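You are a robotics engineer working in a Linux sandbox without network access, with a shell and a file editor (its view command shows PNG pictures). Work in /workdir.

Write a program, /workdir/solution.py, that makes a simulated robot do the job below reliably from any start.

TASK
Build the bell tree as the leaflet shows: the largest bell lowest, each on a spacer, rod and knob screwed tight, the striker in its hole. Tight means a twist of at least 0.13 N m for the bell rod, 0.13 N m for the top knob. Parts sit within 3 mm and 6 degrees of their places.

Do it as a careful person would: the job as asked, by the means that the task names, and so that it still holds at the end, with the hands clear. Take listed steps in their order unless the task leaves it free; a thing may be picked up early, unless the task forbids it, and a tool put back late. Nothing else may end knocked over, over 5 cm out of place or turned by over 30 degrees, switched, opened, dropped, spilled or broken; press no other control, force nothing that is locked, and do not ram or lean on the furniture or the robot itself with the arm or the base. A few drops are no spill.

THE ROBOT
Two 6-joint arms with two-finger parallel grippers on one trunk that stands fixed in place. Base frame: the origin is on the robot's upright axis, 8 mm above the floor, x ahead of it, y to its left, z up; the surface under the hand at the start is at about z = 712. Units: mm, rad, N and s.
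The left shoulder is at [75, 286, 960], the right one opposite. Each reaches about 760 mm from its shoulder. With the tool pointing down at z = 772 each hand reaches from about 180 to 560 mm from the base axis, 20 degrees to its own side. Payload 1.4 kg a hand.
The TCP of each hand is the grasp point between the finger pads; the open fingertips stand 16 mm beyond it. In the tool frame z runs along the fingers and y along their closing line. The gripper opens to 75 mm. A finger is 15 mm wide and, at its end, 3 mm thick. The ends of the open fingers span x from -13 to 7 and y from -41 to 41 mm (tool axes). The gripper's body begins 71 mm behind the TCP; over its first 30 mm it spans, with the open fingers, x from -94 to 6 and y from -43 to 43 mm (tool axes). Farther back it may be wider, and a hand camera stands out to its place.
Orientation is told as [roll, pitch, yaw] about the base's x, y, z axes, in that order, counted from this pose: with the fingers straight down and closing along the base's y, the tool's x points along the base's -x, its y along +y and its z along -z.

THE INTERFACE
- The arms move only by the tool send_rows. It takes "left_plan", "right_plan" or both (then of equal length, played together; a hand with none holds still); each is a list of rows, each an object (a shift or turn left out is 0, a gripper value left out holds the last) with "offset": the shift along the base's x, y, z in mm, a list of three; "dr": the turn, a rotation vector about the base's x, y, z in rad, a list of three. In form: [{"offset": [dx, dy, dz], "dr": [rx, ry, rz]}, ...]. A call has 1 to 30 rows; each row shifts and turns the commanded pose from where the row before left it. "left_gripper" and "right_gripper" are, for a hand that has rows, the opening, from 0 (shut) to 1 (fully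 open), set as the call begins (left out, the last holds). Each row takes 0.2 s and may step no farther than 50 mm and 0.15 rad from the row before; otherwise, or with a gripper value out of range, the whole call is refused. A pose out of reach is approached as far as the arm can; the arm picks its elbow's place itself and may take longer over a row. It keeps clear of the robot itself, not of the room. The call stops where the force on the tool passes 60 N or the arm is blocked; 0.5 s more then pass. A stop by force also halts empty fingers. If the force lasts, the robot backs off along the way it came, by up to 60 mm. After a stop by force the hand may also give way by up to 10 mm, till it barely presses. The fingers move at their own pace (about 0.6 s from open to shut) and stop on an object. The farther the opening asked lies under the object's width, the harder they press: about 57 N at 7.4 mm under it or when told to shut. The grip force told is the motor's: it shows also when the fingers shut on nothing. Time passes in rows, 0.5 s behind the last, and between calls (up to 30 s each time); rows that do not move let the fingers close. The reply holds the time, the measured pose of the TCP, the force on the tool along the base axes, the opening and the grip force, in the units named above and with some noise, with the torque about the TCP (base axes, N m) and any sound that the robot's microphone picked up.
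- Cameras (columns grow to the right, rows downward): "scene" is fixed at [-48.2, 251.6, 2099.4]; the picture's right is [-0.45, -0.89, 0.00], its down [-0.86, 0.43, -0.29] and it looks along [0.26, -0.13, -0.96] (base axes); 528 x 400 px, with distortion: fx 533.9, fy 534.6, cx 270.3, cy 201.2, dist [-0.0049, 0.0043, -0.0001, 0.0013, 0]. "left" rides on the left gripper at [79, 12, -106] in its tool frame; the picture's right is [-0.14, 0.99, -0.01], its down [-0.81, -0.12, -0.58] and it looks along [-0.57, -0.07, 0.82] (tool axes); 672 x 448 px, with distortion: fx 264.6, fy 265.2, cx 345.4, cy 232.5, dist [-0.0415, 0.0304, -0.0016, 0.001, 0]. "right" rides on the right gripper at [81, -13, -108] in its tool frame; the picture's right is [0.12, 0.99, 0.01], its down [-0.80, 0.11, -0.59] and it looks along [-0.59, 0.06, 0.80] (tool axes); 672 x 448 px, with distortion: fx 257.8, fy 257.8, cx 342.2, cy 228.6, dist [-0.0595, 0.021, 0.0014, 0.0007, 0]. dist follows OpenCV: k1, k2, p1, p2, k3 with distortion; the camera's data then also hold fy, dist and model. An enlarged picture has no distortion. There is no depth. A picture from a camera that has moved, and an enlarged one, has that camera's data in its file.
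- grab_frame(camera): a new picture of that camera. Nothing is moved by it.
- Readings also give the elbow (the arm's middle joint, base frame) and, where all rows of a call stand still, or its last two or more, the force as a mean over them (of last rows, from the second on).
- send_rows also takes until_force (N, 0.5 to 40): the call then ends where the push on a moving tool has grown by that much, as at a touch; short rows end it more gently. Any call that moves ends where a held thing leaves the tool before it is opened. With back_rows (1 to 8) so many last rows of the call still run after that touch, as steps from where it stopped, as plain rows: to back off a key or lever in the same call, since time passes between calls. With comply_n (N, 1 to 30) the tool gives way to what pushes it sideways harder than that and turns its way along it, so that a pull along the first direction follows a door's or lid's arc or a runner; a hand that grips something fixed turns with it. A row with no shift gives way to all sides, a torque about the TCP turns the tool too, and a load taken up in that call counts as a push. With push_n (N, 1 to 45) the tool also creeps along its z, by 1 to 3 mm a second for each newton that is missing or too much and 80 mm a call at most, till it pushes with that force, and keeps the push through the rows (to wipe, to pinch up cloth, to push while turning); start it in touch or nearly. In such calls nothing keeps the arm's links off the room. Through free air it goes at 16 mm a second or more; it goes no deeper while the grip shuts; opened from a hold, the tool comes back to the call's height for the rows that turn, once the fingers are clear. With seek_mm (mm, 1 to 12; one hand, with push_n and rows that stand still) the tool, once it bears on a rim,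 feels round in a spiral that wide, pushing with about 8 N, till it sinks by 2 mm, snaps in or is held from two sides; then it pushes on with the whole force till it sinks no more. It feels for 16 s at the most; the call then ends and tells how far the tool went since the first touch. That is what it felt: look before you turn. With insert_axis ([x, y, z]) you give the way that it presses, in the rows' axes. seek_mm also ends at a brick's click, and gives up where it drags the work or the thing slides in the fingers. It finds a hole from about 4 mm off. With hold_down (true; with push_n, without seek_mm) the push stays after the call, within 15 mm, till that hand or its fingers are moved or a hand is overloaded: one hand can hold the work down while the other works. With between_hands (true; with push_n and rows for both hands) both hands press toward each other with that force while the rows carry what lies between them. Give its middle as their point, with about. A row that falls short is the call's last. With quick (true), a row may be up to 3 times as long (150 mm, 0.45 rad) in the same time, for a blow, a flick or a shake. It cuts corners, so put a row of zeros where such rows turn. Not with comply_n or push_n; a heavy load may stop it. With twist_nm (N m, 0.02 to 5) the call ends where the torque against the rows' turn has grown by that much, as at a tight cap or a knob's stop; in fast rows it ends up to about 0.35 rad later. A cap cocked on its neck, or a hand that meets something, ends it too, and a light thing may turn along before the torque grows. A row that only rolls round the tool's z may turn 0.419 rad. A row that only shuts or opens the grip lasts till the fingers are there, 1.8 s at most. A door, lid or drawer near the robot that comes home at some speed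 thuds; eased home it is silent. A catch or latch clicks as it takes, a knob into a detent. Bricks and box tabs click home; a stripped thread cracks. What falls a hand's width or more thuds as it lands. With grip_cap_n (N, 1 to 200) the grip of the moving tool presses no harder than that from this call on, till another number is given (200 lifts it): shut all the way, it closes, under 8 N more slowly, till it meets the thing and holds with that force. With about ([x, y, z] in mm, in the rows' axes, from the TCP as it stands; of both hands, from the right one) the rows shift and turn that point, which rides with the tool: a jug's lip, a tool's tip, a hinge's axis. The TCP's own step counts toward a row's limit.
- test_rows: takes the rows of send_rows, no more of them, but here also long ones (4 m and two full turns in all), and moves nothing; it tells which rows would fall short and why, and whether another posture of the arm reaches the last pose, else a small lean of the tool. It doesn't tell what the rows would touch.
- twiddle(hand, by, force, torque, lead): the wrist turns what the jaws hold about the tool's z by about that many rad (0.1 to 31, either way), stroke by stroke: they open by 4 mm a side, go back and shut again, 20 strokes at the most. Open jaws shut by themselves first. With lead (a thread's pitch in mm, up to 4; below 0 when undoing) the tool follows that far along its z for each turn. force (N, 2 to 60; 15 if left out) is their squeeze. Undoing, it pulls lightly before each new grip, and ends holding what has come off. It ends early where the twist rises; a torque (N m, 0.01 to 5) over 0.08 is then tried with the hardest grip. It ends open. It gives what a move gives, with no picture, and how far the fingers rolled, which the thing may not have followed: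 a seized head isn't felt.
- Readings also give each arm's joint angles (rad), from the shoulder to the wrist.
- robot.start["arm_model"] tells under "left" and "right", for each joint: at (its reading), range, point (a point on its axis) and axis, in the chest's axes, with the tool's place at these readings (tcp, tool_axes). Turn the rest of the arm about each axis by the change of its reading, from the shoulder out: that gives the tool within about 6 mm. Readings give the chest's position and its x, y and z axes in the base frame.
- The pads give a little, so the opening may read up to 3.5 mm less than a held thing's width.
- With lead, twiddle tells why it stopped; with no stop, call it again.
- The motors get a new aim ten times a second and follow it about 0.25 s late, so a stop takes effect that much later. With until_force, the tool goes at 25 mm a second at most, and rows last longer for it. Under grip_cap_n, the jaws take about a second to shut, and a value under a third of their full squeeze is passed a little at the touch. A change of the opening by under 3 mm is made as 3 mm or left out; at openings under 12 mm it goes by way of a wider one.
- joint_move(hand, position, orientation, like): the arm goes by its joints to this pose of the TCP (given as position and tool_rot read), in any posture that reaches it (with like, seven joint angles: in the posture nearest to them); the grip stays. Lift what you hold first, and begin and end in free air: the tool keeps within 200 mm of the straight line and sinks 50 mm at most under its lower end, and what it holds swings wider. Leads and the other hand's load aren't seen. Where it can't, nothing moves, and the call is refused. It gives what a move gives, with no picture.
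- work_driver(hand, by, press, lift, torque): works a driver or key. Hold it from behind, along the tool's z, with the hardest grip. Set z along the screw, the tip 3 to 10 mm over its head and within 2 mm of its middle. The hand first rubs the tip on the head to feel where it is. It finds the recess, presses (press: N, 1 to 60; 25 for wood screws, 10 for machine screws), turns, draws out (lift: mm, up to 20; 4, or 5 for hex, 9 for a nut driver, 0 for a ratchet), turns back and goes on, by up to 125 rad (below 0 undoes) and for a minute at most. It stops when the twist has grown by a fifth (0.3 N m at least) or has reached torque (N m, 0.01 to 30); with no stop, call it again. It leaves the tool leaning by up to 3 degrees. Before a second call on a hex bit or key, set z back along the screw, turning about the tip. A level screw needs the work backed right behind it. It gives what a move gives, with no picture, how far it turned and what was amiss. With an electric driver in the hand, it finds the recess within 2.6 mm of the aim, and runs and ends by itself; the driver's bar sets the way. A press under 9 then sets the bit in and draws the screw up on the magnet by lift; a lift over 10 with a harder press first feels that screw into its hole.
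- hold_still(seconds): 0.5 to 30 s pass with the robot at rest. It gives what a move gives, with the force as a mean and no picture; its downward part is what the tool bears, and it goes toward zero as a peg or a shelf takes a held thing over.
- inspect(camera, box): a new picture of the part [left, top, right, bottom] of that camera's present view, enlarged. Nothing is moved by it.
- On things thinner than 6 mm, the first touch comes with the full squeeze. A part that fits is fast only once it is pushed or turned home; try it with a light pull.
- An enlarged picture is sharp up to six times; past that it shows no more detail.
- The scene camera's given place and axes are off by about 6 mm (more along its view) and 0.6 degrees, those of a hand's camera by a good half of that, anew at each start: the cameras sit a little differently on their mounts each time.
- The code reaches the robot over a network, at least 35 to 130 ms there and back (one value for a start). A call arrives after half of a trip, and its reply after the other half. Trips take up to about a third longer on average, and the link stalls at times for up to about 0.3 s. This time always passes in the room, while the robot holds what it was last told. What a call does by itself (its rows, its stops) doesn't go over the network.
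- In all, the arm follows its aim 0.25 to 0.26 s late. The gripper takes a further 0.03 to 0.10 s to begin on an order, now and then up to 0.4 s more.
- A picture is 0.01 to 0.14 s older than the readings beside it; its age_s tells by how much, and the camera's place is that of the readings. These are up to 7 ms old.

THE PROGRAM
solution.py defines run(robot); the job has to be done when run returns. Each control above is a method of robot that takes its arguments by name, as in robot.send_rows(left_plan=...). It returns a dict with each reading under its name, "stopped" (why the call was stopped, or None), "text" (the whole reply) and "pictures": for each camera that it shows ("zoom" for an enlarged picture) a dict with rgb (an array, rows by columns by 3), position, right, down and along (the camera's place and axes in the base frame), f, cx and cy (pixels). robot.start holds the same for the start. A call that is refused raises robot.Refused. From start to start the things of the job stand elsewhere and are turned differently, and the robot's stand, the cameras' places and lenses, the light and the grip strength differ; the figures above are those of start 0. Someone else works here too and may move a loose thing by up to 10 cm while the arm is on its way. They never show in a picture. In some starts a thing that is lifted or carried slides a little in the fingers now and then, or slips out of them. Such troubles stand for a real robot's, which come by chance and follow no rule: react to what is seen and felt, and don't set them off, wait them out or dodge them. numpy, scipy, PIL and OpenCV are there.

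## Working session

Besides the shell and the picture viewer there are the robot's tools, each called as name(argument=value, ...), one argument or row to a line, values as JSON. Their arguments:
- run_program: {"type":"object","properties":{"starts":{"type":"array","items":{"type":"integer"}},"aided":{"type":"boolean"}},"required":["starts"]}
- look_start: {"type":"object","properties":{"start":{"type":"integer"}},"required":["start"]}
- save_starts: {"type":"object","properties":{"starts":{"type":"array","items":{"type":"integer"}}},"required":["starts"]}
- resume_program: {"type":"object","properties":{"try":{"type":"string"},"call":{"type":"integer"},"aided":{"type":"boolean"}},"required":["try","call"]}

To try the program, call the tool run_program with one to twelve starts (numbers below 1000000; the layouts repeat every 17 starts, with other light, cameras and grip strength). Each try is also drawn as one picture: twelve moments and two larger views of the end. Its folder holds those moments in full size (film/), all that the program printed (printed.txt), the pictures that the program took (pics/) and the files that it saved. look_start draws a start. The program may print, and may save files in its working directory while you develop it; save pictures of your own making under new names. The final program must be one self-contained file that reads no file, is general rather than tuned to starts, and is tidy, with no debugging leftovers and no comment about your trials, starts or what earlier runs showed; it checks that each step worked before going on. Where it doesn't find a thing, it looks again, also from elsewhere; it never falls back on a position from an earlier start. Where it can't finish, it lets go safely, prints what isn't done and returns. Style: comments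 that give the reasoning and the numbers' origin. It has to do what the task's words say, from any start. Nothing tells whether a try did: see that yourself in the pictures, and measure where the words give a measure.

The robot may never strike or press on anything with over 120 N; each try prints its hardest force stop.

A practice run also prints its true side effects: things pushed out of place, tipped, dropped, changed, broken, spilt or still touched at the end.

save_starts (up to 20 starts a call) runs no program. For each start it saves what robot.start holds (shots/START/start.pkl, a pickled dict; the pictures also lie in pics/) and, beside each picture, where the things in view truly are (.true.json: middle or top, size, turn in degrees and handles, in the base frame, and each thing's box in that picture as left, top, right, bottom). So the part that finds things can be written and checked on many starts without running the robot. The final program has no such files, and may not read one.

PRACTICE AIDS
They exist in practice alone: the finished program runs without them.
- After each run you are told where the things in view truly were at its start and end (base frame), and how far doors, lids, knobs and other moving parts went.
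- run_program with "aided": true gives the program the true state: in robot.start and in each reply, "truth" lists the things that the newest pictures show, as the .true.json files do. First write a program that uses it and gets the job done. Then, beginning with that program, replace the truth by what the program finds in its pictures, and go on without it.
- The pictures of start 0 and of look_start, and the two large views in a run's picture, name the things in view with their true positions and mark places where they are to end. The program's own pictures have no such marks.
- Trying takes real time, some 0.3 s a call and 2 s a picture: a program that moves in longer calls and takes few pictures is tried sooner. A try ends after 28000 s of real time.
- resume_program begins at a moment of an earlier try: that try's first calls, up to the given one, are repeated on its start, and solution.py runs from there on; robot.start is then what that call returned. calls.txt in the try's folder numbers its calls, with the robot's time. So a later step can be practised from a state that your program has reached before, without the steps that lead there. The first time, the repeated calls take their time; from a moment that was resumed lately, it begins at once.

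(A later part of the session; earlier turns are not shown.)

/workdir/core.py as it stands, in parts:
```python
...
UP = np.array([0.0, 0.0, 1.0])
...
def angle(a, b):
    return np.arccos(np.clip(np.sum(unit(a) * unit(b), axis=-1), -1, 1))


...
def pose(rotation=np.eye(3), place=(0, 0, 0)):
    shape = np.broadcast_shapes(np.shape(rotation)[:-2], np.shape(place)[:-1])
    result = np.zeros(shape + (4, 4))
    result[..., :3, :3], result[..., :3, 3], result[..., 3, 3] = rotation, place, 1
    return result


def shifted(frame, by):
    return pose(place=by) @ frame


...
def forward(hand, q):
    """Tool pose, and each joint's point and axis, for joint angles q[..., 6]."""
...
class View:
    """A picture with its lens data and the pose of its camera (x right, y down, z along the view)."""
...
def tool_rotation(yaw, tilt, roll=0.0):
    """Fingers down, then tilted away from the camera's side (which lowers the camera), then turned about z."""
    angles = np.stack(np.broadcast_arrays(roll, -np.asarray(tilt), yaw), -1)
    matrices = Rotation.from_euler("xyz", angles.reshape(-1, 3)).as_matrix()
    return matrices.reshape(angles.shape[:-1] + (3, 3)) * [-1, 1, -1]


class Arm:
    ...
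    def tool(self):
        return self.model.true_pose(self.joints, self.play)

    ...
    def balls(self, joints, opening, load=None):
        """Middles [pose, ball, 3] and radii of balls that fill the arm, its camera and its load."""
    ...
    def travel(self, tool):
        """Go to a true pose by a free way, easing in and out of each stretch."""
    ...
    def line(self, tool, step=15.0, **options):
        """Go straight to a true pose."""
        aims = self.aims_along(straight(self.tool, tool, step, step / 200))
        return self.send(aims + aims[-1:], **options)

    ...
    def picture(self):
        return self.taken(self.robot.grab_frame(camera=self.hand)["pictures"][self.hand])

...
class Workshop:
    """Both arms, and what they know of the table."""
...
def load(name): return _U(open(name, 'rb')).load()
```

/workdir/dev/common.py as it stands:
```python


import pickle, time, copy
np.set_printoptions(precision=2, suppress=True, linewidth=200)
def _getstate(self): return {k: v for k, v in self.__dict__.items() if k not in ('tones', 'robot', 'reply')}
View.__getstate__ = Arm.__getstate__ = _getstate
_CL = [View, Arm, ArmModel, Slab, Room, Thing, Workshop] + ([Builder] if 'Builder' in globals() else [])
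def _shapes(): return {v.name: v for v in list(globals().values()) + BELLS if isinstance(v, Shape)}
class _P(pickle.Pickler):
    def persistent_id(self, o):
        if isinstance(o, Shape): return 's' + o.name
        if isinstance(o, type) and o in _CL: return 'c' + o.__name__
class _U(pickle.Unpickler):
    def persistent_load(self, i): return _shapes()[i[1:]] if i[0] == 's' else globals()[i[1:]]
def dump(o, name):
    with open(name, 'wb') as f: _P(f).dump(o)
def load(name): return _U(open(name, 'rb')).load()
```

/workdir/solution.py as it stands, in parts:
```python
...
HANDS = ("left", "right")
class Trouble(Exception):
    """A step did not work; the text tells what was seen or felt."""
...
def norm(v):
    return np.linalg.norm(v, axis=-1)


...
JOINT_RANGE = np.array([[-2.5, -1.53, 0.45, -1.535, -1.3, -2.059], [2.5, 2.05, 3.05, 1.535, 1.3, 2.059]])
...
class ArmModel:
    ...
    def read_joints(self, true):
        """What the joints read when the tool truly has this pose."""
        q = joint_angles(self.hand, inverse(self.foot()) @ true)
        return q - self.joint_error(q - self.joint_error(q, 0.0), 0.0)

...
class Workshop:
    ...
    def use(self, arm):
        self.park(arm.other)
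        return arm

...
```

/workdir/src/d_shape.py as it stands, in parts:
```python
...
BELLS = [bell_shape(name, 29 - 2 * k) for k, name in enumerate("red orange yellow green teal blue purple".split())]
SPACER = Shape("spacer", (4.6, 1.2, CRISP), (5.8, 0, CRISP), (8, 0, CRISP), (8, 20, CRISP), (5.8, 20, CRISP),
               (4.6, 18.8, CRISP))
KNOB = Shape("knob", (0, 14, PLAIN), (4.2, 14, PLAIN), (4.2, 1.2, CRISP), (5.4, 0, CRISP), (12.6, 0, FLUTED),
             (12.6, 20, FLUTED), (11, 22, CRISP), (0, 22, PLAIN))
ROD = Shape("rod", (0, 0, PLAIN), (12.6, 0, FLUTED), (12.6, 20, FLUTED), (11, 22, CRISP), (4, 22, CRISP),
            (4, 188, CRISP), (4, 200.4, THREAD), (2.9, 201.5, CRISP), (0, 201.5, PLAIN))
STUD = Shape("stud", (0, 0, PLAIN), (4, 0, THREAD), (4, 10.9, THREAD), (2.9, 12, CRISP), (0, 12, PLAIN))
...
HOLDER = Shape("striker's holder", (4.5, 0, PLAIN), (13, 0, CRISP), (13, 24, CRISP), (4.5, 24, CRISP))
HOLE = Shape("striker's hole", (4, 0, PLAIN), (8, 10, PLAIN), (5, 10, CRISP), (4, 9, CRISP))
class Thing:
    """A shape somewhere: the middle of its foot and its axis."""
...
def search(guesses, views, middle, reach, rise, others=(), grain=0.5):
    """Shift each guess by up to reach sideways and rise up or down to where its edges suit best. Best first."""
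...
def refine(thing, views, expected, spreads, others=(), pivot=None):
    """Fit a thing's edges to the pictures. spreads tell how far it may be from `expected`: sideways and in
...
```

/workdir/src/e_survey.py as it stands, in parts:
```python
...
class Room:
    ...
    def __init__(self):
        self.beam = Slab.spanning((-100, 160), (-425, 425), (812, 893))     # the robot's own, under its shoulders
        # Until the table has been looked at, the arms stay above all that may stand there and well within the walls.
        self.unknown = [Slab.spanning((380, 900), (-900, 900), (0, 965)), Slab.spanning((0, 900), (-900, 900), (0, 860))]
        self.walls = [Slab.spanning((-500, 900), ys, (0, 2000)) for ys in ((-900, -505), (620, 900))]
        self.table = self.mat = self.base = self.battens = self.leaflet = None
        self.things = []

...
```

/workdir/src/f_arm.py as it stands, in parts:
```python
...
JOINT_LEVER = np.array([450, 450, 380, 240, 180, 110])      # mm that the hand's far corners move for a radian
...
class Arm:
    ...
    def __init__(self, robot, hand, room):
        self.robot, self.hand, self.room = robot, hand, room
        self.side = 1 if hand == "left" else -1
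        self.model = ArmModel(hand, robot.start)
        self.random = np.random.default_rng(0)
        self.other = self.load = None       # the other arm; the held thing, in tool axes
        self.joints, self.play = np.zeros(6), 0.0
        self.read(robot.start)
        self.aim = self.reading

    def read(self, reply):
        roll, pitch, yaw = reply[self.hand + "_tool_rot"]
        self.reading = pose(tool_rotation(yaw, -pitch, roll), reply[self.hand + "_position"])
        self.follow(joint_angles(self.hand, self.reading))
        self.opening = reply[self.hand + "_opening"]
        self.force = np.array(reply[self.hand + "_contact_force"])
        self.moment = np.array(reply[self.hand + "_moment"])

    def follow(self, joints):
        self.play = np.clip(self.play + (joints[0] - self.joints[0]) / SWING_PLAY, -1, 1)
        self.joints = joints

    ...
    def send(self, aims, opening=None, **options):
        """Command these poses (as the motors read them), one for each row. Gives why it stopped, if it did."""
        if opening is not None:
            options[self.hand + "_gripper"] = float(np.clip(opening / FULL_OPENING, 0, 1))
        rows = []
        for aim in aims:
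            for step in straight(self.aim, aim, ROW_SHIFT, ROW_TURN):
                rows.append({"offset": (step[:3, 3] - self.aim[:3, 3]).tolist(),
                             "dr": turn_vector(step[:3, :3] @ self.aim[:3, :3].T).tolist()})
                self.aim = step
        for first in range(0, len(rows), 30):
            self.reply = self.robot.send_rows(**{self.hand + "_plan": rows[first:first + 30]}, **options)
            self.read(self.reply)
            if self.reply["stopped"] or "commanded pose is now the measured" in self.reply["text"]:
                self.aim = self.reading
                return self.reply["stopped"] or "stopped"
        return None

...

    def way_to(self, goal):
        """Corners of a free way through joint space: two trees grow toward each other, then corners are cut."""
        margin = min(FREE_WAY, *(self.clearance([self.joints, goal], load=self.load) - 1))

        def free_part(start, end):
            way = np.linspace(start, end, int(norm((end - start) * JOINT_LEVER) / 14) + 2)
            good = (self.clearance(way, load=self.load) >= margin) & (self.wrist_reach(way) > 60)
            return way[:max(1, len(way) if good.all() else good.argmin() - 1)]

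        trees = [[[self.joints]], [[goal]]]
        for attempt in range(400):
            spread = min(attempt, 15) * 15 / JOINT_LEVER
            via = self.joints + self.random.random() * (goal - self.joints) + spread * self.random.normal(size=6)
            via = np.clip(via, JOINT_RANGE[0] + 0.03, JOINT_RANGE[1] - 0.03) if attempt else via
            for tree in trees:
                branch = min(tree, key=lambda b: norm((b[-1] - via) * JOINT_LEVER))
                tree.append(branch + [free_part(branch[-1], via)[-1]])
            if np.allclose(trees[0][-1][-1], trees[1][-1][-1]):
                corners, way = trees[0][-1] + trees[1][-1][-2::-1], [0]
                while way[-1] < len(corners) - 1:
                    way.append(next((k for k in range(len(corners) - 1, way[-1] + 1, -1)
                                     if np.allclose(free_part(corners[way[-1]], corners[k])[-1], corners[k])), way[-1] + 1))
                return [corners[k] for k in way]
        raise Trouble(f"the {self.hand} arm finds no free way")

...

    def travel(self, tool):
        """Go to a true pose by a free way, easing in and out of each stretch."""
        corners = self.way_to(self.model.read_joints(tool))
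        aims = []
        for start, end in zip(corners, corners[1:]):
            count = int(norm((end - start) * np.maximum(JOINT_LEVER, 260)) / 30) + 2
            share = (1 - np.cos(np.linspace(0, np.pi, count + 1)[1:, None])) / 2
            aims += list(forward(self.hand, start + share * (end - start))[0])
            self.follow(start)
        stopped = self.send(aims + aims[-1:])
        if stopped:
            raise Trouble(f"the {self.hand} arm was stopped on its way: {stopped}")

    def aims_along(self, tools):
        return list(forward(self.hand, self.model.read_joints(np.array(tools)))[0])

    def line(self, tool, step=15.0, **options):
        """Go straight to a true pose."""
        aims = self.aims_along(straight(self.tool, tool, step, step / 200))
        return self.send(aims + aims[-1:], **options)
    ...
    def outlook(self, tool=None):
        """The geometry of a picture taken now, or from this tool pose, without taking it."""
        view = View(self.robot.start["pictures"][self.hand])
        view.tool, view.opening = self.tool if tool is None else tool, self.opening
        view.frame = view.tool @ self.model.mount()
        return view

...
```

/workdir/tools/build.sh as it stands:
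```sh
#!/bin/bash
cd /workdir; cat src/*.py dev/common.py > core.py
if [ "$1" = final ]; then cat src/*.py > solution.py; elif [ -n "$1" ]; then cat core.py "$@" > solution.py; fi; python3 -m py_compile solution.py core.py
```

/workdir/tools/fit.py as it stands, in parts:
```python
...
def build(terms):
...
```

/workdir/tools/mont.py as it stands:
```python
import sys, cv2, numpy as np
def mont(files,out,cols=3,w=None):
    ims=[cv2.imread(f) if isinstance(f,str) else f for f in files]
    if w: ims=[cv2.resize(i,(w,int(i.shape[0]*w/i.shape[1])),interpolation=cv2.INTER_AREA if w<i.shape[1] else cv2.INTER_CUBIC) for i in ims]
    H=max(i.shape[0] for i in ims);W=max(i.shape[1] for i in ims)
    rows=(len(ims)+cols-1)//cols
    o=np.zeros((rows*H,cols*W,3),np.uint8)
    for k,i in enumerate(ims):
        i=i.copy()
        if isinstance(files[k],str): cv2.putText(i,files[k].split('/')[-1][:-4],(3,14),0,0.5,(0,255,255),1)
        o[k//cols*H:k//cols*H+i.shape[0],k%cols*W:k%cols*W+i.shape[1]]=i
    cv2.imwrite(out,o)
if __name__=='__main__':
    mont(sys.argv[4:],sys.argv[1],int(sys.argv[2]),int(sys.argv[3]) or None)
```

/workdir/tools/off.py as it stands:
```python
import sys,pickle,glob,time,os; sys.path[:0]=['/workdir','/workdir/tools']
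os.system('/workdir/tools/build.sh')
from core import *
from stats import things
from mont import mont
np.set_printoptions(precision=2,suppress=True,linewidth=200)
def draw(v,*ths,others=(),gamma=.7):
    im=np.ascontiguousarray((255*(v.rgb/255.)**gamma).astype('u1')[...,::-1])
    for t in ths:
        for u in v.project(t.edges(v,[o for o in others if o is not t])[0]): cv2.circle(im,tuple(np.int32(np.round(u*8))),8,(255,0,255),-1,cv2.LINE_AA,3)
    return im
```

View /workdir/my/m.png

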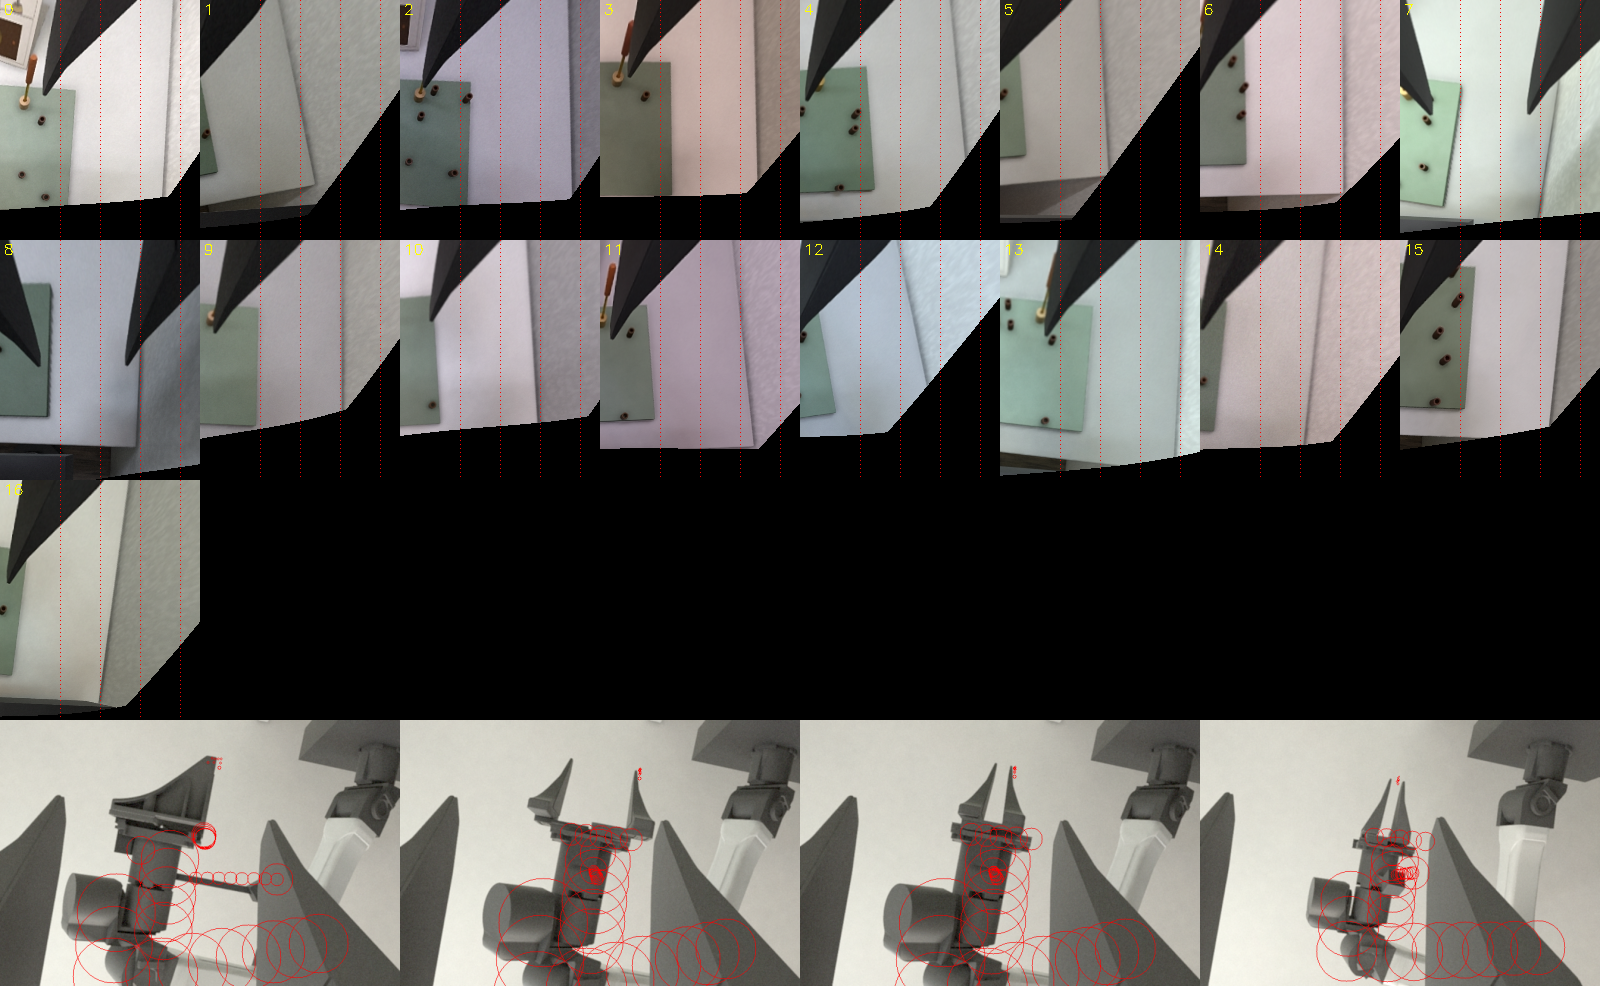

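```bash
cd /workdir && cat > dev/e2.py <<'E'
def run(robot):
    import os; print(os.path.exists('/workdir/runs/010_start3/log.pkl'), os.getcwd())
    w=Workshop(robot); a=w.arms[1]; print(a.joints,a.tool[:3,3],forward('right',a.joints)[1][2:].ravel(),a.force)
    c,r=a.balls(a.joints[None],2); print((c[0,:,1]-r).min())
    print(robot.start['text'][:300])
    a.line(pose(tool_rotation(0,.4),(350,-200,1050)),step=40)
    a.travel(pose(tool_rotation(-1.0,1.0),(400,-230,1050))); a.picture()
    a.travel(pose(tool_rotation(-1.0,1.4),(400,-230,1150))); a.picture()
E
tools/build.sh dev/e2.py
```

```text
(no output)
```

resume_program(
  try="010_start2",
  call=108,
)

```text
start 2: the program crashed; ended at 196 s after 0 calls; force stops 0; side effects: none; picture: runs/011_start2/film.png
truly, at the start (base frame, mm): wooden spacer middle [411.0, -276.0, 745.0], turned -86.0 degrees; red banded bell middle [424.0, 285.0, 745.0], turned -95.0 degrees; wooden spacer middle [473.0, -310.0, 745.0], turned 131.0 degrees; orange banded bell middle [232.0, 127.0, 742.0], turned -162.0 degrees; wooden spacer middle [278.0, -343.0, 745.0], turned 32.0 degrees; yellow banded bell middle [605.0, 309.0, 732.0], turned 117.0 degrees; wooden spacer middle [307.0, -98.0, 745.0], turned 62.0 degrees; green banded bell middle [236.0, -15.0, 745.0], turned -65.0 degrees; wooden spacer middle [450.0, -384.0, 745.0], turned -140.0 degrees; teal banded bell middle [566.0, 98.0, 732.0], turned 49.0 degrees; wooden spacer middle [306.0, -245.0, 745.0], turned -68.0 degrees; blue banded bell middle [394.0, 373.0, 745.0], turned -95.0 degrees; wooden spacer middle [240.0, -188.0, 745.0], turned 41.0 degrees; purple banded bell middle [524.0, 39.0, 745.0], turned 72.0 degrees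; bell striker middle [464.0, -274.0, 802.0], turned -95.0 degrees; bell rod middle [449.0, -152.0, 831.0], turned 16.0 degrees
truly, at the end (base frame, mm): wooden spacer middle [411.0, -276.0, 745.0], turned -86.0 degrees; red banded bell middle [424.0, 285.0, 745.0], turned -95.0 degrees; wooden spacer middle [473.0, -310.0, 745.0], turned 131.0 degrees; orange banded bell middle [232.0, 127.0, 742.0], turned -162.0 degrees; wooden spacer middle [278.0, -343.0, 745.0], turned 32.0 degrees; yellow banded bell middle [605.0, 309.0, 732.0], turned 117.0 degrees; wooden spacer middle [307.0, -98.0, 745.0], turned 62.0 degrees; green banded bell middle [236.0, -15.0, 745.0], turned -65.0 degrees; wooden spacer middle [450.0, -384.0, 745.0], turned -140.0 degrees; teal banded bell middle [566.0, 98.0, 732.0], turned 49.0 degrees; wooden spacer middle [306.0, -245.0, 745.0], turned -68.0 degrees; blue banded bell middle [394.0, 373.0, 745.0], turned -95.0 degrees; wooden spacer middle [240.0, -188.0, 745.0], turned 41.0 degrees; purple banded bell middle [524.0, 39.0, 745.0], turned 72.0 degrees; bell striker middle [464.0, -274.0, 802.0], turned -95.0 degrees; bell rod middle [449.0, -152.0, 831.0], turned 16.0 degrees
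True /workdir/runs/011_start2
Traceback (most recent call last):
  File "solution.py", line 1186, in run
    w=Workshop(robot); a=w.arms[1]; print(a.joints,a.tool[:3,3],forward('right',a.joints)[1][2:].ravel(),a.force)
  File "solution.py", line 1074, in __init__
    self.arms = [Arm(robot, hand, self.room) for hand in HANDS]
                 ~~~^^^^^^^^^^^^^^^^^^^^^^^^
  File "solution.py", line 866, in __init__
    self.model = ArmModel(hand, robot.start)
                 ~~~~~~~~^^^^^^^^^^^^^^^^^^^
  File "solution.py", line 259, in __init__
    self.told_mount = inverse(tool) @ View(start["pictures"][hand]).frame
                                           ~~~~~~~~~~~~~~~~~^^^^^^
KeyError: 'left'
```

```bash
cd /workdir && python3 - <<'E'
p='/workdir/src/f_arm.py'; s=open(p).read()
s=s.replace('''        self.random = np''','''        self.lens = robot.start["pictures"][hand]
        self.random = np''',1).replace('View(self.robot.start["pictures"][self.hand])','View(self.lens)')
open(p,'w').write(s)
p='/workdir/src/e_survey.py'; s=open(p).read()
s=s.replace("(-900, -505)","(-900, -485)")
open(p,'w').write(s)
E
cat > dev/e2.py <<'E'
def run(robot):
    now=robot.start; robot.start=pickle.load(open('/workdir/shots/2/start.pkl','rb'))
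    w=Workshop(robot); a=w.arms[1]
    for x in w.arms: x.read(now); x.aim=x.reading
    print(a.joints,a.tool[:3,3],forward('right',a.joints)[1][2:].ravel(),a.force,now['right_joint angles'])
    c,r=a.balls(a.joints[None],2); print((c[0,:,1]-r).min())
    a.line(shifted(a.tool,[0,120,30]),step=40)
    a.travel(pose(tool_rotation(-1.0,1.0),(400,-230,1050))); a.picture()
    a.travel(pose(tool_rotation(-1.0,1.3),(400,-230,1150))); a.picture()
E
tools/build.sh dev/e2.py
```

```text
(no output)
```

resume_program(
  try="010_start2",
  call=108,
)

```text
start 2: the program ran to its end; ended at 200 s after 7 calls; force stops 0; side effects: none; picture: runs/012_start2/film.png
truly, at the start (base frame, mm): wooden spacer middle [411.0, -276.0, 745.0], turned -86.0 degrees; red banded bell middle [424.0, 285.0, 745.0], turned -95.0 degrees; wooden spacer middle [473.0, -310.0, 745.0], turned 131.0 degrees; orange banded bell middle [232.0, 127.0, 742.0], turned -162.0 degrees; wooden spacer middle [278.0, -343.0, 745.0], turned 32.0 degrees; yellow banded bell middle [605.0, 309.0, 732.0], turned 117.0 degrees; wooden spacer middle [307.0, -98.0, 745.0], turned 62.0 degrees; green banded bell middle [236.0, -15.0, 745.0], turned -65.0 degrees; wooden spacer middle [450.0, -384.0, 745.0], turned -140.0 degrees; teal banded bell middle [566.0, 98.0, 732.0], turned 49.0 degrees; wooden spacer middle [306.0, -245.0, 745.0], turned -68.0 degrees; blue banded bell middle [394.0, 373.0, 745.0], turned -95.0 degrees; wooden spacer middle [240.0, -188.0, 745.0], turned 41.0 degrees; purple banded bell middle [524.0, 39.0, 745.0], turned 72.0 degrees; bell striker middle [464.0, -274.0, 802.0], turned -95.0 degrees; bell rod middle [449.0, -152.0, 831.0], turned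 16.0 degrees
truly, at the end (base frame, mm): wooden spacer middle [411.0, -276.0, 745.0], turned -86.0 degrees; red banded bell middle [424.0, 285.0, 745.0], turned -95.0 degrees; wooden spacer middle [473.0, -310.0, 745.0], turned 131.0 degrees; orange banded bell middle [232.0, 127.0, 742.0], turned -162.0 degrees; wooden spacer middle [278.0, -343.0, 745.0], turned 32.0 degrees; yellow banded bell middle [605.0, 309.0, 732.0], turned 117.0 degrees; wooden spacer middle [307.0, -98.0, 745.0], turned 62.0 degrees; green banded bell middle [236.0, -15.0, 745.0], turned -65.0 degrees; wooden spacer middle [450.0, -384.0, 745.0], turned -140.0 degrees; teal banded bell middle [566.0, 98.0, 732.0], turned 49.0 degrees; wooden spacer middle [306.0, -245.0, 745.0], turned -68.0 degrees; blue banded bell middle [394.0, 373.0, 745.0], turned -95.0 degrees; wooden spacer middle [240.0, -188.0, 745.0], turned 41.0 degrees; purple banded bell middle [524.0, 39.0, 745.0], turned 72.0 degrees; bell striker middle [464.0, -274.0, 802.0], turned -95.0 degrees; bell rod middle [449.0, -152.0, 831.0], turned 16.0 degrees
[-0.93  0.26  1.91  1.57 -0.43  1.29] [ 263.04 -394.44  959.87] [ 111.5  -369.66 1215.45  251.97 -559.66 1127.15  227.33 -526.33 1065.85  227.33 -526.33 1065.85] [ 1.1  0.3 -0.1] [-0.934, 0.257, 0.0, 1.913, 1.567, 1.145, 1.29]
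-646.5505823722553
```

```bash
cd /workdir && python3 tools/mont.py my/m.png 2 600 $(ls runs/012_start2/pics/*right.png | tail -2)
```

```text
(no output)
```

View /workdir/my/m.png

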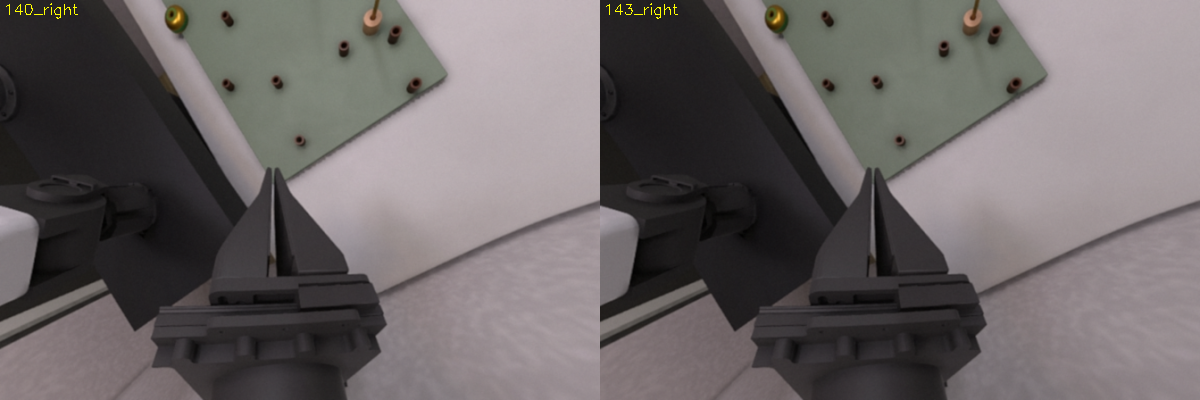

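```bash
cd /workdir && tail -9 runs/012_start2/calls.txt; tail -12 runs/010_start2/calls.txt; ls runs/012_start2/pics | tail -8; cat > dev/e2.py <<'E'
def run(robot):
    now=robot.start; robot.start=pickle.load(open('/workdir/shots/2/start.pkl','rb'))
    w=Workshop(robot); a=w.arms[1]
    for x in w.arms: x.read(now); x.aim=x.reading
    print(now['text'][:250])
    a.line(shifted(a.tool,[0,120,30]),step=40); print(a.reply['text'][:500])
    a.travel(pose(tool_rotation(-1.0,1.0),(400,-230,1050))); print(a.reply['text'][:500])
E
tools/build.sh dev/e2.py
```

```text
107 194.4 s send_rows
108 195.5 s send_rows
109 196.2 s send_rows
110 197.1 s send_rows
111 197.8 s send_rows
112 197.9 s grab_frame
113 198.7 s send_rows
114 199.5 s send_rows
115 199.6 s grab_frame
97 184.8 s send_rows
98 184.9 s inspect
99 185.0 s inspect
100 185.1 s inspect
101 185.9 s send_rows
102 188.3 s send_rows
103 188.4 s inspect
104 190.4 s send_rows
105 192.4 s send_rows
106 192.5 s inspect
107 194.4 s send_rows
108 195.5 s send_rows
140_right.json
140_right.png
143_right.json
143_right.png
```

resume_program(
  try="010_start2",
  call=108,
)

```text
start 2: the program ran to its end; ended at 198 s after 3 calls; force stops 0; side effects: none; picture: runs/013_start2/film.png
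truly, at the start (base frame, mm): wooden spacer middle [411.0, -276.0, 745.0], turned -86.0 degrees; red banded bell middle [424.0, 285.0, 745.0], turned -95.0 degrees; wooden spacer middle [473.0, -310.0, 745.0], turned 131.0 degrees; orange banded bell middle [232.0, 127.0, 742.0], turned -162.0 degrees; wooden spacer middle [278.0, -343.0, 745.0], turned 32.0 degrees; yellow banded bell middle [605.0, 309.0, 732.0], turned 117.0 degrees; wooden spacer middle [307.0, -98.0, 745.0], turned 62.0 degrees; green banded bell middle [236.0, -15.0, 745.0], turned -65.0 degrees; wooden spacer middle [450.0, -384.0, 745.0], turned -140.0 degrees; teal banded bell middle [566.0, 98.0, 732.0], turned 49.0 degrees; wooden spacer middle [306.0, -245.0, 745.0], turned -68.0 degrees; blue banded bell middle [394.0, 373.0, 745.0], turned -95.0 degrees; wooden spacer middle [240.0, -188.0, 745.0], turned 41.0 degrees; purple banded bell middle [524.0, 39.0, 745.0], turned 72.0 degrees; bell striker middle [464.0, -274.0, 802.0], turned -95.0 degrees; bell rod middle [449.0, -152.0, 831.0], turned 16.0 degrees
truly, at the end (base frame, mm): wooden spacer middle [411.0, -276.0, 745.0], turned -86.0 degrees; red banded bell middle [424.0, 285.0, 745.0], turned -95.0 degrees; wooden spacer middle [473.0, -310.0, 745.0], turned 131.0 degrees; orange banded bell middle [232.0, 127.0, 742.0], turned -162.0 degrees; wooden spacer middle [278.0, -343.0, 745.0], turned 32.0 degrees; yellow banded bell middle [605.0, 309.0, 732.0], turned 117.0 degrees; wooden spacer middle [307.0, -98.0, 745.0], turned 62.0 degrees; green banded bell middle [236.0, -15.0, 745.0], turned -65.0 degrees; wooden spacer middle [450.0, -384.0, 745.0], turned -140.0 degrees; teal banded bell middle [566.0, 98.0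, 732.0], turned 49.0 degrees; wooden spacer middle [306.0, -245.0, 745.0], turned -68.0 degrees; blue banded bell middle [394.0, 373.0, 745.0], turned -95.0 degrees; wooden spacer middle [240.0, -188.0, 745.0], turned 41.0 degrees; purple banded bell middle [524.0, 39.0, 745.0], turned 72.0 degrees; bell striker middle [464.0, -274.0, 802.0], turned -95.0 degrees; bell rod middle [449.0, -152.0, 831.0], turned 16.0 degrees
time_s: 195.5
left_position: [300.7, 372.1, 1041.7]
left_tool_rot: [0.002, -0.405, 0.597]
left_contact_force: [0.0, 0.3, -0.2]
left_moment: [0.0, 0.01, 0.02]
left_opening: 2.9
left_grasp_force: 0.1
left_joint angles: [-0.258, -0.244, 0.0, 1.798, 1.20
time_s: 196.2
left_position: [300.8, 371.9, 1041.7]
left_tool_rot: [0.002, -0.405, 0.595]
left_contact_force: [-0.6, -0.3, 0.6]
left_moment: [-0.02, 0.02, -0.02]
left_opening: 2.9
left_grasp_force: 0.1
left_joint angles: [-0.257, -0.244, 0.0, 1.798, 1.204, 1.703, 0.312]
left_elbow: [16.9, 289.0, 1216.0]
right_position: [263.4, -394.5, 961.2]
right_tool_rot: [-0.529, 0.506, -2.496]
right_contact_force: [0.5, -0.7, -0.1]
right_moment: [0.06, 0.01, 0.01]
right_opening: 2.0
right_grasp_force: 0.0
ri
time_s: 197.8
left_position: [300.8, 371.9, 1041.7]
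left_tool_rot: [0.002, -0.405, 0.595]
left_contact_force: [-0.2, -0.1, -0.7]
left_mean force: [-0.15, 0.11, -0.42]
left_moment: [0.0, -0.01, 0.02]
left_opening: 2.9
left_grasp_force: 0.1
left_joint angles: [-0.257, -0.244, 0.0, 1.798, 1.204, 1.703, 0.312]
left_elbow: [16.9, 289.0, 1216.0]
right_position: [263.4, -394.5, 961.2]
right_tool_rot: [-0.529, 0.506, -2.496]
right_contact_force: [1.4, -0.9, 0.3]
right_mean force: [0.96, -0.56, 0.28]
rig
```

```bash
cd /workdir && sed -i "s/now\['text'\]\[:250\]/now['text'].split('chest axes')[1][50:]/; s/a.reply\['text'\]\[:500\]/a.reply['stopped'],a.reply['text'].split('chest axes')[1][50:],[k for k in a.reply if k[:4] not in('left','righ')]/" dev/e2.py && tools/build.sh dev/e2.py
```

```text
(no output)
```

resume_program(
  try="010_start2",
  call=108,
)

```text
start 2: the program ran to its end; ended at 198 s after 3 calls; force stops 0; side effects: none; picture: runs/014_start2/film.png
truly, at the start (base frame, mm): wooden spacer middle [411.0, -276.0, 745.0], turned -86.0 degrees; red banded bell middle [424.0, 285.0, 745.0], turned -95.0 degrees; wooden spacer middle [473.0, -310.0, 745.0], turned 131.0 degrees; orange banded bell middle [232.0, 127.0, 742.0], turned -162.0 degrees; wooden spacer middle [278.0, -343.0, 745.0], turned 32.0 degrees; yellow banded bell middle [605.0, 309.0, 732.0], turned 117.0 degrees; wooden spacer middle [307.0, -98.0, 745.0], turned 62.0 degrees; green banded bell middle [236.0, -15.0, 745.0], turned -65.0 degrees; wooden spacer middle [450.0, -384.0, 745.0], turned -140.0 degrees; teal banded bell middle [566.0, 98.0, 732.0], turned 49.0 degrees; wooden spacer middle [306.0, -245.0, 745.0], turned -68.0 degrees; blue banded bell middle [394.0, 373.0, 745.0], turned -95.0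 degrees; wooden spacer middle [240.0, -188.0, 745.0], turned 41.0 degrees; purple banded bell middle [524.0, 39.0, 745.0], turned 72.0 degrees; bell striker middle [464.0, -274.0, 802.0], turned -95.0 degrees; bell rod middle [449.0, -152.0, 831.0], turned 16.0 degrees
truly, at the end (base frame, mm): wooden spacer middle [411.0, -276.0, 745.0], turned -86.0 degrees; red banded bell middle [424.0, 285.0, 745.0], turned -95.0 degrees; wooden spacer middle [473.0, -310.0, 745.0], turned 131.0 degrees; orange banded bell middle [232.0, 127.0, 742.0], turned -162.0 degrees; wooden spacer middle [278.0, -343.0, 745.0], turned 32.0 degrees; yellow banded bell middle [605.0, 309.0, 732.0], turned 117.0 degrees; wooden spacer middle [307.0, -98.0, 745.0], turned 62.0 degrees; green banded bell middle [236.0, -15.0, 745.0], turned -65.0 degrees; wooden spacer middle [450.0, -384.0, 745.0], turned -140.0 degrees; teal banded bell middle [566.0, 98.0, 732.0], turned 49.0 degrees; wooden spacer middle [306.0, -245.0, 745.0], turned -68.0 degrees; blue banded bell middle [394.0, 373.0, 745.0], turned -95.0 degrees; wooden spacer middle [240.0, -188.0, 745.0], turned 41.0 degrees; purple banded bell middle [524.0, 39.0, 745.0], turned 72.0 degrees; bell striker middle [464.0, -274.0, 802.0], turned -95.0 degrees; bell rod middle [449.0, -152.0, 831.0], turned 16.0 degrees
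.0, 0.0001, 1.0]]
hardest press of base, trunk or arm so far: 43 N
stops so far: 1
stopped in row 3 (right hand): the arm was blocked (forearm on something outside); the commanded pose is now the measured one
None 0]]
hardest press of base, trunk or arm so far: 43 N
stops so far: 1 ['stopped', 'text', 'time_s', 'chest position', 'chest axes', 'hardest press of base, trunk or arm so far', 'stops so far', 'pictures']
None 0]]
hardest press of base, trunk or arm so far: 43 N
stops so far: 1 ['stopped', 'text', 'time_s', 'chest position', 'chest axes', 'hardest press of base, trunk or arm so far', 'stops so far', 'pictures']
```

```bash
cd /workdir && cat > dev/e2.py <<'E'
def run(robot):
    now=robot.start; robot.start=pickle.load(open('/workdir/shots/2/start.pkl','rb'))
    w=Workshop(robot); a=w.arms[1]
    for x in w.arms: x.read(now); x.aim=x.reading
    def go(rows):
        t=robot.test_rows(right_plan=rows); print('TEST',t['text'][:400])
        r=robot.send_rows(right_plan=rows); print(r['time_s'],r['right_position'],r['right_joint angles'],r['stopped'],[l for l in r['text'].split('\n') if l.split(':')[0] not in now])
    go([{'offset':[0,20,0]}]*4)
    go([{'offset':[10,10,-5]}]*4)
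    go([{'offset':[0,0,0]}]*6)
    go([{'offset':[10,10,10],'dr':[0,0,.1]}]*4)
E
tools/build.sh dev/e2.py
```

```text
(no output)
```

resume_program(
  try="010_start2",
  call=108,
)

```text
start 2: the program ran to its end; ended at 200 s after 8 calls; force stops 0; side effects: none; picture: runs/015_start2/film.png
truly, at the start (base frame, mm): wooden spacer middle [411.0, -276.0, 745.0], turned -86.0 degrees; red banded bell middle [424.0, 285.0, 745.0], turned -95.0 degrees; wooden spacer middle [473.0, -310.0, 745.0], turned 131.0 degrees; orange banded bell middle [232.0, 127.0, 742.0], turned -162.0 degrees; wooden spacer middle [278.0, -343.0, 745.0], turned 32.0 degrees; yellow banded bell middle [605.0, 309.0, 732.0], turned 117.0 degrees; wooden spacer middle [307.0, -98.0, 745.0], turned 62.0 degrees; green banded bell middle [236.0, -15.0, 745.0], turned -65.0 degrees; wooden spacer middle [450.0, -384.0, 745.0], turned -140.0 degrees; teal banded bell middle [566.0, 98.0, 732.0], turned 49.0 degrees; wooden spacer middle [306.0, -245.0, 745.0], turned -68.0 degrees; blue banded bell middle [394.0, 373.0, 745.0], turned -95.0 degrees; wooden spacer middle [240.0, -188.0, 745.0], turned 41.0 degrees; purple banded bell middle [524.0, 39.0, 745.0], turned 72.0 degrees; bell striker middle [464.0, -274.0, 802.0], turned -95.0 degrees; bell rod middle [449.0, -152.0, 831.0], turned 16.0 degrees
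truly, at the end (base frame, mm): wooden spacer middle [411.0, -276.0, 745.0], turned -86.0 degrees; red banded bell middle [424.0, 285.0, 745.0], turned -95.0 degrees; wooden spacer middle [473.0, -310.0, 745.0], turned 131.0 degrees; orange banded bell middle [232.0, 127.0, 742.0], turned -162.0 degrees; wooden spacer middle [278.0, -343.0, 745.0], turned 32.0 degrees; yellow banded bell middle [605.0, 309.0, 732.0], turned 117.0 degrees; wooden spacer middle [307.0, -98.0, 745.0], turned 62.0 degrees; green banded bell middle [236.0, -15.0, 745.0], turned -65.0 degrees; wooden spacer middle [450.0, -384.0, 745.0], turned -140.0 degrees; teal banded bell middle [566.0, 98.0, 732.0], turned 49.0 degrees; wooden spacer middle [306.0, -245.0, 745.0], turned -68.0 degrees; blue banded bell middle [394.0, 373.0, 745.0], turned -95.0 degrees; wooden spacer middle [240.0, -188.0, 745.0], turned 41.0 degrees; purple banded bell middle [524.0, 39.0, 745.0], turned 72.0 degrees; bell striker middle [464.0, -274.0, 802.0], turned -95.0 degrees; bell rod middle [449.0, -152.0, 831.0], turned 16.0 degrees
TEST right hand would fall short: row 1, 2, 3, 4 (row 1: joint 4 at its end (1 is at the shoulder); short by 20.0 mm and 0.0 rad; another posture of the arm reaches the last pose)
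196.3 [263.4, -394.5, 961.2] [-0.934, 0.257, 0.0, 1.913, 1.564, 1.145, 1.29] None ['right hand out of reach, approached as far as the arm can: row 1 (row 1: joint 4 at its end (1 is at the shoulder); short by 20.0 mm and 0.0 rad)']
TEST right hand would fall short: row 1, 2, 3, 4 (row 1: joint 4 at its end (1 is at the shoulder); short by 15.0 mm and 0.0 rad; another posture of the arm reaches the last pose)
197.2 [263.4, -394.5, 961.2] [-0.934, 0.257, 0.0, 1.913, 1.564, 1.145, 1.29] None ['right hand out of reach, approached as far as the arm can: row 1 (row 1: joint 4 at its end (1 is at the shoulder); short by 16.0 mm and 0.0 rad)']
TEST every row is in reach
199.1 [263.4, -394.5, 961.2] [-0.934, 0.257, 0.0, 1.913, 1.564, 1.145, 1.29] None ['left_mean force: [-0.1, 0.08, -0.26]', 'right_mean force: [0.95, -0.52, 0.27]']
TEST right hand would fall short: row 1, 2, 3, 4 (row 1: joint 4 at its end (1 is at the shoulder); short by 17.0 mm and 0.105 rad; no clear posture reaches the last pose from here; it does with the tool turned by [0.157, -0.367, -0.349] rad about the base axes)
199.9 [263.4, -394.5, 961.2] [-0.934, 0.257, 0.0, 1.913, 1.564, 1.145, 1.29] None ['right hand out of reach, approached as far as the arm can: row 1 (row 1: joint 4 at its end (1 is at the shoulder); short by 18.0 mm and 0.105 rad)']
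```

```bash
cd /workdir
python3 - <<'E'
p='/workdir/src/f_arm.py'; s=open(p).read()
s=s.replace('''            if self.reply["stopped"] or "commanded pose is now the measured" in self.reply["text"]:
                self.aim = self.reading
                return self.reply["stopped"] or "stopped"
''','''            short = [line for line in self.reply["text"].splitlines() if "out of reach" in line or "commanded pose" in line]
            if self.reply["stopped"] or short:      # the next rows then count from where the hand has got to
                self.aim = self.reading
                return self.reply["stopped"] or short[0]
''')
a=s.index('    def travel'); b=s.index('    def aims_along')
s=s[:a]+'''    def travel(self, tool):
        """Go to a true pose by a free way, easing in and out of each stretch."""
        goal = self.model.read_joints(tool)
        for attempt in range(4):
            corners, aims = self.way_to(goal, detour=3 * attempt), []
            for start, end in zip(corners, corners[1:]):
                count = int(norm((end - start) * np.maximum(JOINT_LEVER, 260)) / 30) + 2
                share = (1 - np.cos(np.linspace(0, np.pi, count + 1)[1:, None])) / 2
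                joints = np.clip(start + share * (end - start), JOINT_RANGE[0] + 0.02, JOINT_RANGE[1] - 0.02)
                aims += list(forward(self.hand, joints)[0])
                self.follow(start)
            stopped = self.send(aims + aims[-1:])
            if not stopped:
                return
            if self.reply["stopped"]:
                break
        raise Trouble(f"the {self.hand} arm did not get there: {stopped}")

'''+s[b:]
s=s.replace("def way_to(self, goal):","def way_to(self, goal, detour=0):").replace("for attempt in range(400):","for attempt in range(detour, 400):")
open(p,'w').write(s)
E
cat > tools/t_a.py <<'E'
from off import *
w,spots,V,V2,tall,V3,lag,start=load('runs/010_start3/log.pkl')
import matplotlib; matplotlib.use('Agg'); import matplotlib.pyplot as P
f,A=P.subplots(2,6,figsize=(16,5))
for i,h in enumerate(HANDS):
    L=[l for l in lag if l[0]==h]; q0,a,q=[np.array([l[k] for l in L]) for k in(1,2,3)]
    for j in range(6): A[i,j].plot(np.arcsinh((a-q0)[:,j]/.02),1e3*(a-q)[:,j],'.')
    print(h,np.array([l[4] for l in L]).std(0),np.array([l[5] for l in L]).std(0))
P.tight_layout();P.savefig('my/m.png',dpi=80)
E
python3 tools/t_a.py
```

```text
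Traceback (most recent call last):
  File "/workdir/tools/t_a.py", line 3, in <module>
    import matplotlib; matplotlib.use('Agg'); import matplotlib.pyplot as P
    ^^^^^^^^^^^^^^^^^
ModuleNotFoundError: No module named 'matplotlib'
```

View /workdir/my/m.png

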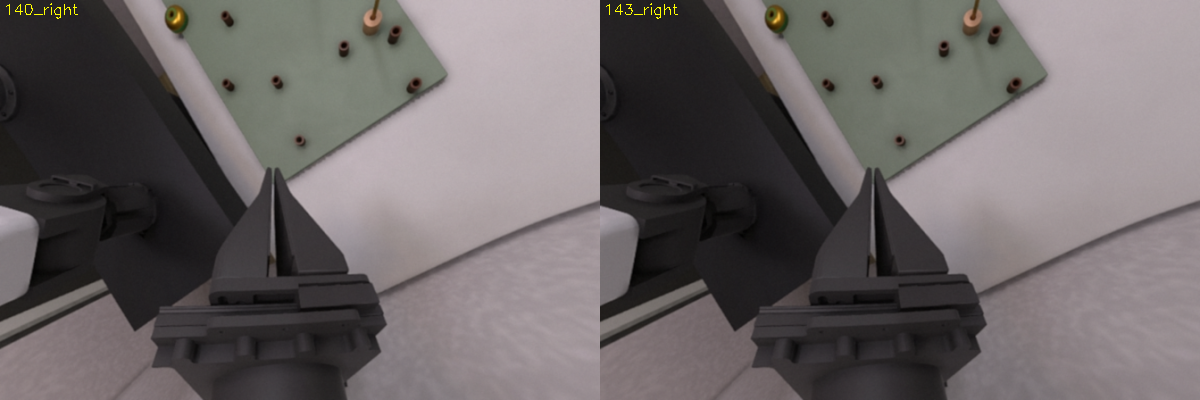

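```bash
cd /workdir && cat >> src/d_shape.py <<'E'


GOOD_MATCH = 0.6


def ring_of_axes(slope, count):
    around = 2 * np.pi * np.arange(count) / count
    return list(np.column_stack([np.sin(slope) * np.cos(around), np.sin(slope) * np.sin(around), [np.cos(slope)] * count]))


def other_ways_to_lie(shape):
    """A bell leans on the mat's edge or lies on its back; the rest lie on their sides or stand on their heads."""
    if shape in BELLS:
        return ring_of_axes(0.2, 7) + ring_of_axes(0.4, 13) + ring_of_axes(0.6, 18) + [-UP] + ring_of_axes(2.88, 8)
    if shape is SPACER:
        return ring_of_axes(np.pi / 2, 32)[:16]
    return ring_of_axes(np.pi / 2, 32) + [-UP] if shape is KNOB else []


def identify(middle, radius, views, shapes, scale, scale_spread):
    """The shape and pose that suit the close-ups of a lump best."""
    shapes = [shape for shape in shapes if radius - 7 < shape.radius < radius + 14]
    best = None
    for axes in (lambda shape: [UP], other_ways_to_lie):
        guesses = [Thing(shape, middle - 10 * axis, axis, scale) for shape in shapes for axis in axes(shape)]
        for guess in search(guesses, views, middle, 15, 20)[:4]:
            thing = refine(guess, views, guess, (5, 5, 0.2, scale_spread), pivot=10)
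            if best is None or thing.match > best.match:
                best = thing
        if best is not None and best.match > 0.8:
            break
    return best
E
cat > tools/t_a.py <<'E'
from off import *
w,spots,V,V2,tall,V3,lag,start=load('runs/010_start3/log.pkl')
for i,h in enumerate(HANDS):
    L=[l for l in lag if l[0]==h]; q0,a,q=[np.array([l[k] for l in L]) for k in(1,2,3)]; o=[]
    for j in range(6):
        m=abs(a-q0)[:,j]>.03; X=np.c_[np.ones(m.sum()),np.sign(a-q0)[m,j]]; y=1e3*(a-q)[m,j]; c=np.linalg.lstsq(X,y)[0]; o.append([*c,(y-X@c).std()])
    print(h,np.array(o).T,np.array([l[4] for l in L]).std(0),np.array([l[5] for l in L]).std(0))
ims=[];T=[]
for k,((m,r),v,v2) in enumerate(zip(spots,V,V2)):
    t0=time.time(); sh=[STUD] if k==len(spots)-2 else [HOLE] if k==len(spots)-1 else BELLS+[SPACER,KNOB,ROD,HOLDER]
    t=identify(m,r if len(sh)>1 else 5,v,sh,.96,.03); T.append(t)
    print(t.shape.name,round(t.match,2),round(t.scale,3),t.foot,round(float(np.degrees(angle(t.axis,UP))),1),round(time.time()-t0,1))
    ims.append(draw(v2[0],t)[24:424,136:536])
mont(ims,'my/m.png',7,230); dump(T,'my/T3.pkl')
mont([v.rgb[...,::-1] for vv in V3 for v in vv],'my/m2.png',4,400)
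E
python3 tools/t_a.py
```

```text
left [[-0.14 -1.39  2.32 -0.81 -0.17 -1.26]
 [ 2.35  3.66  2.14  1.4   3.73  3.58]
 [ 2.03  3.86  4.53  3.6   2.93  3.4 ]] [0.87 0.82 0.67] [0.02 0.03 0.03]
right [[   1.21  -34.18  -18.99   54.98  -22.91 -182.44]
 [  27.1    23.56   24.77   40.23   32.4   168.41]
 [  64.41   71.5    71.31  125.92   84.08  310.28]] [0.84 0.69 0.7 ] [0.02 0.03 0.02]
orange bell 0.66 0.994 [239.   141.09 738.86] 0.4 3.6
red bell 0.41 0.972 [376.29 446.65 738.15] 25.7 3.8
green bell 0.61 0.991 [340.05 -29.19 735.56] 0.2 4.7
yellow bell 0.71 1.003 [558.27 438.11 726.07] 22.3 5.3
teal bell 0.83 0.997 [409.07 129.97 735.79] 1.9 0.5
blue bell 0.81 0.999 [380.83 393.55 736.8 ] 1.7 0.5
purple bell 0.78 1.0 [566.82 170.72 725.97] 26.9 5.9
rod 0.91 0.998 [ 491.56 -176.87  732.59] 1.0 0.5
knob 0.68 1.019 [ 484.66 -287.88  734.02] 1.6 5.0
knob 0.8 1.004 [345.22 132.64 735.69] 1.3 0.5
spacer 0.8 0.975 [ 229.48 -133.78  737.71] 1.8 3.0
spacer 0.81 0.975 [ 508.36 -222.34  731.86] 2.2 0.4
spacer 0.85 0.972 [ 443.14 -350.87  732.68] 2.4 0.5
spacer 0.76 0.962 [229.86 -60.04 741.58] 1.6 3.1
spacer 0.77 0.97 [ 289.82 -120.22  737.71] 2.2 3.0
spacer 0.86 0.967 [ 451.25 -125.74  733.85] 2.5 0.5
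spacer 0.56 0.98 [ 550.95 -161.7   723.65] 90.0 3.1
stud 0.81 0.998 [437.64  12.61 756.99] 1.5 0.1
striker's hole 0.22 0.922 [434.74 -62.16 748.  ] 5.0 0.1
```

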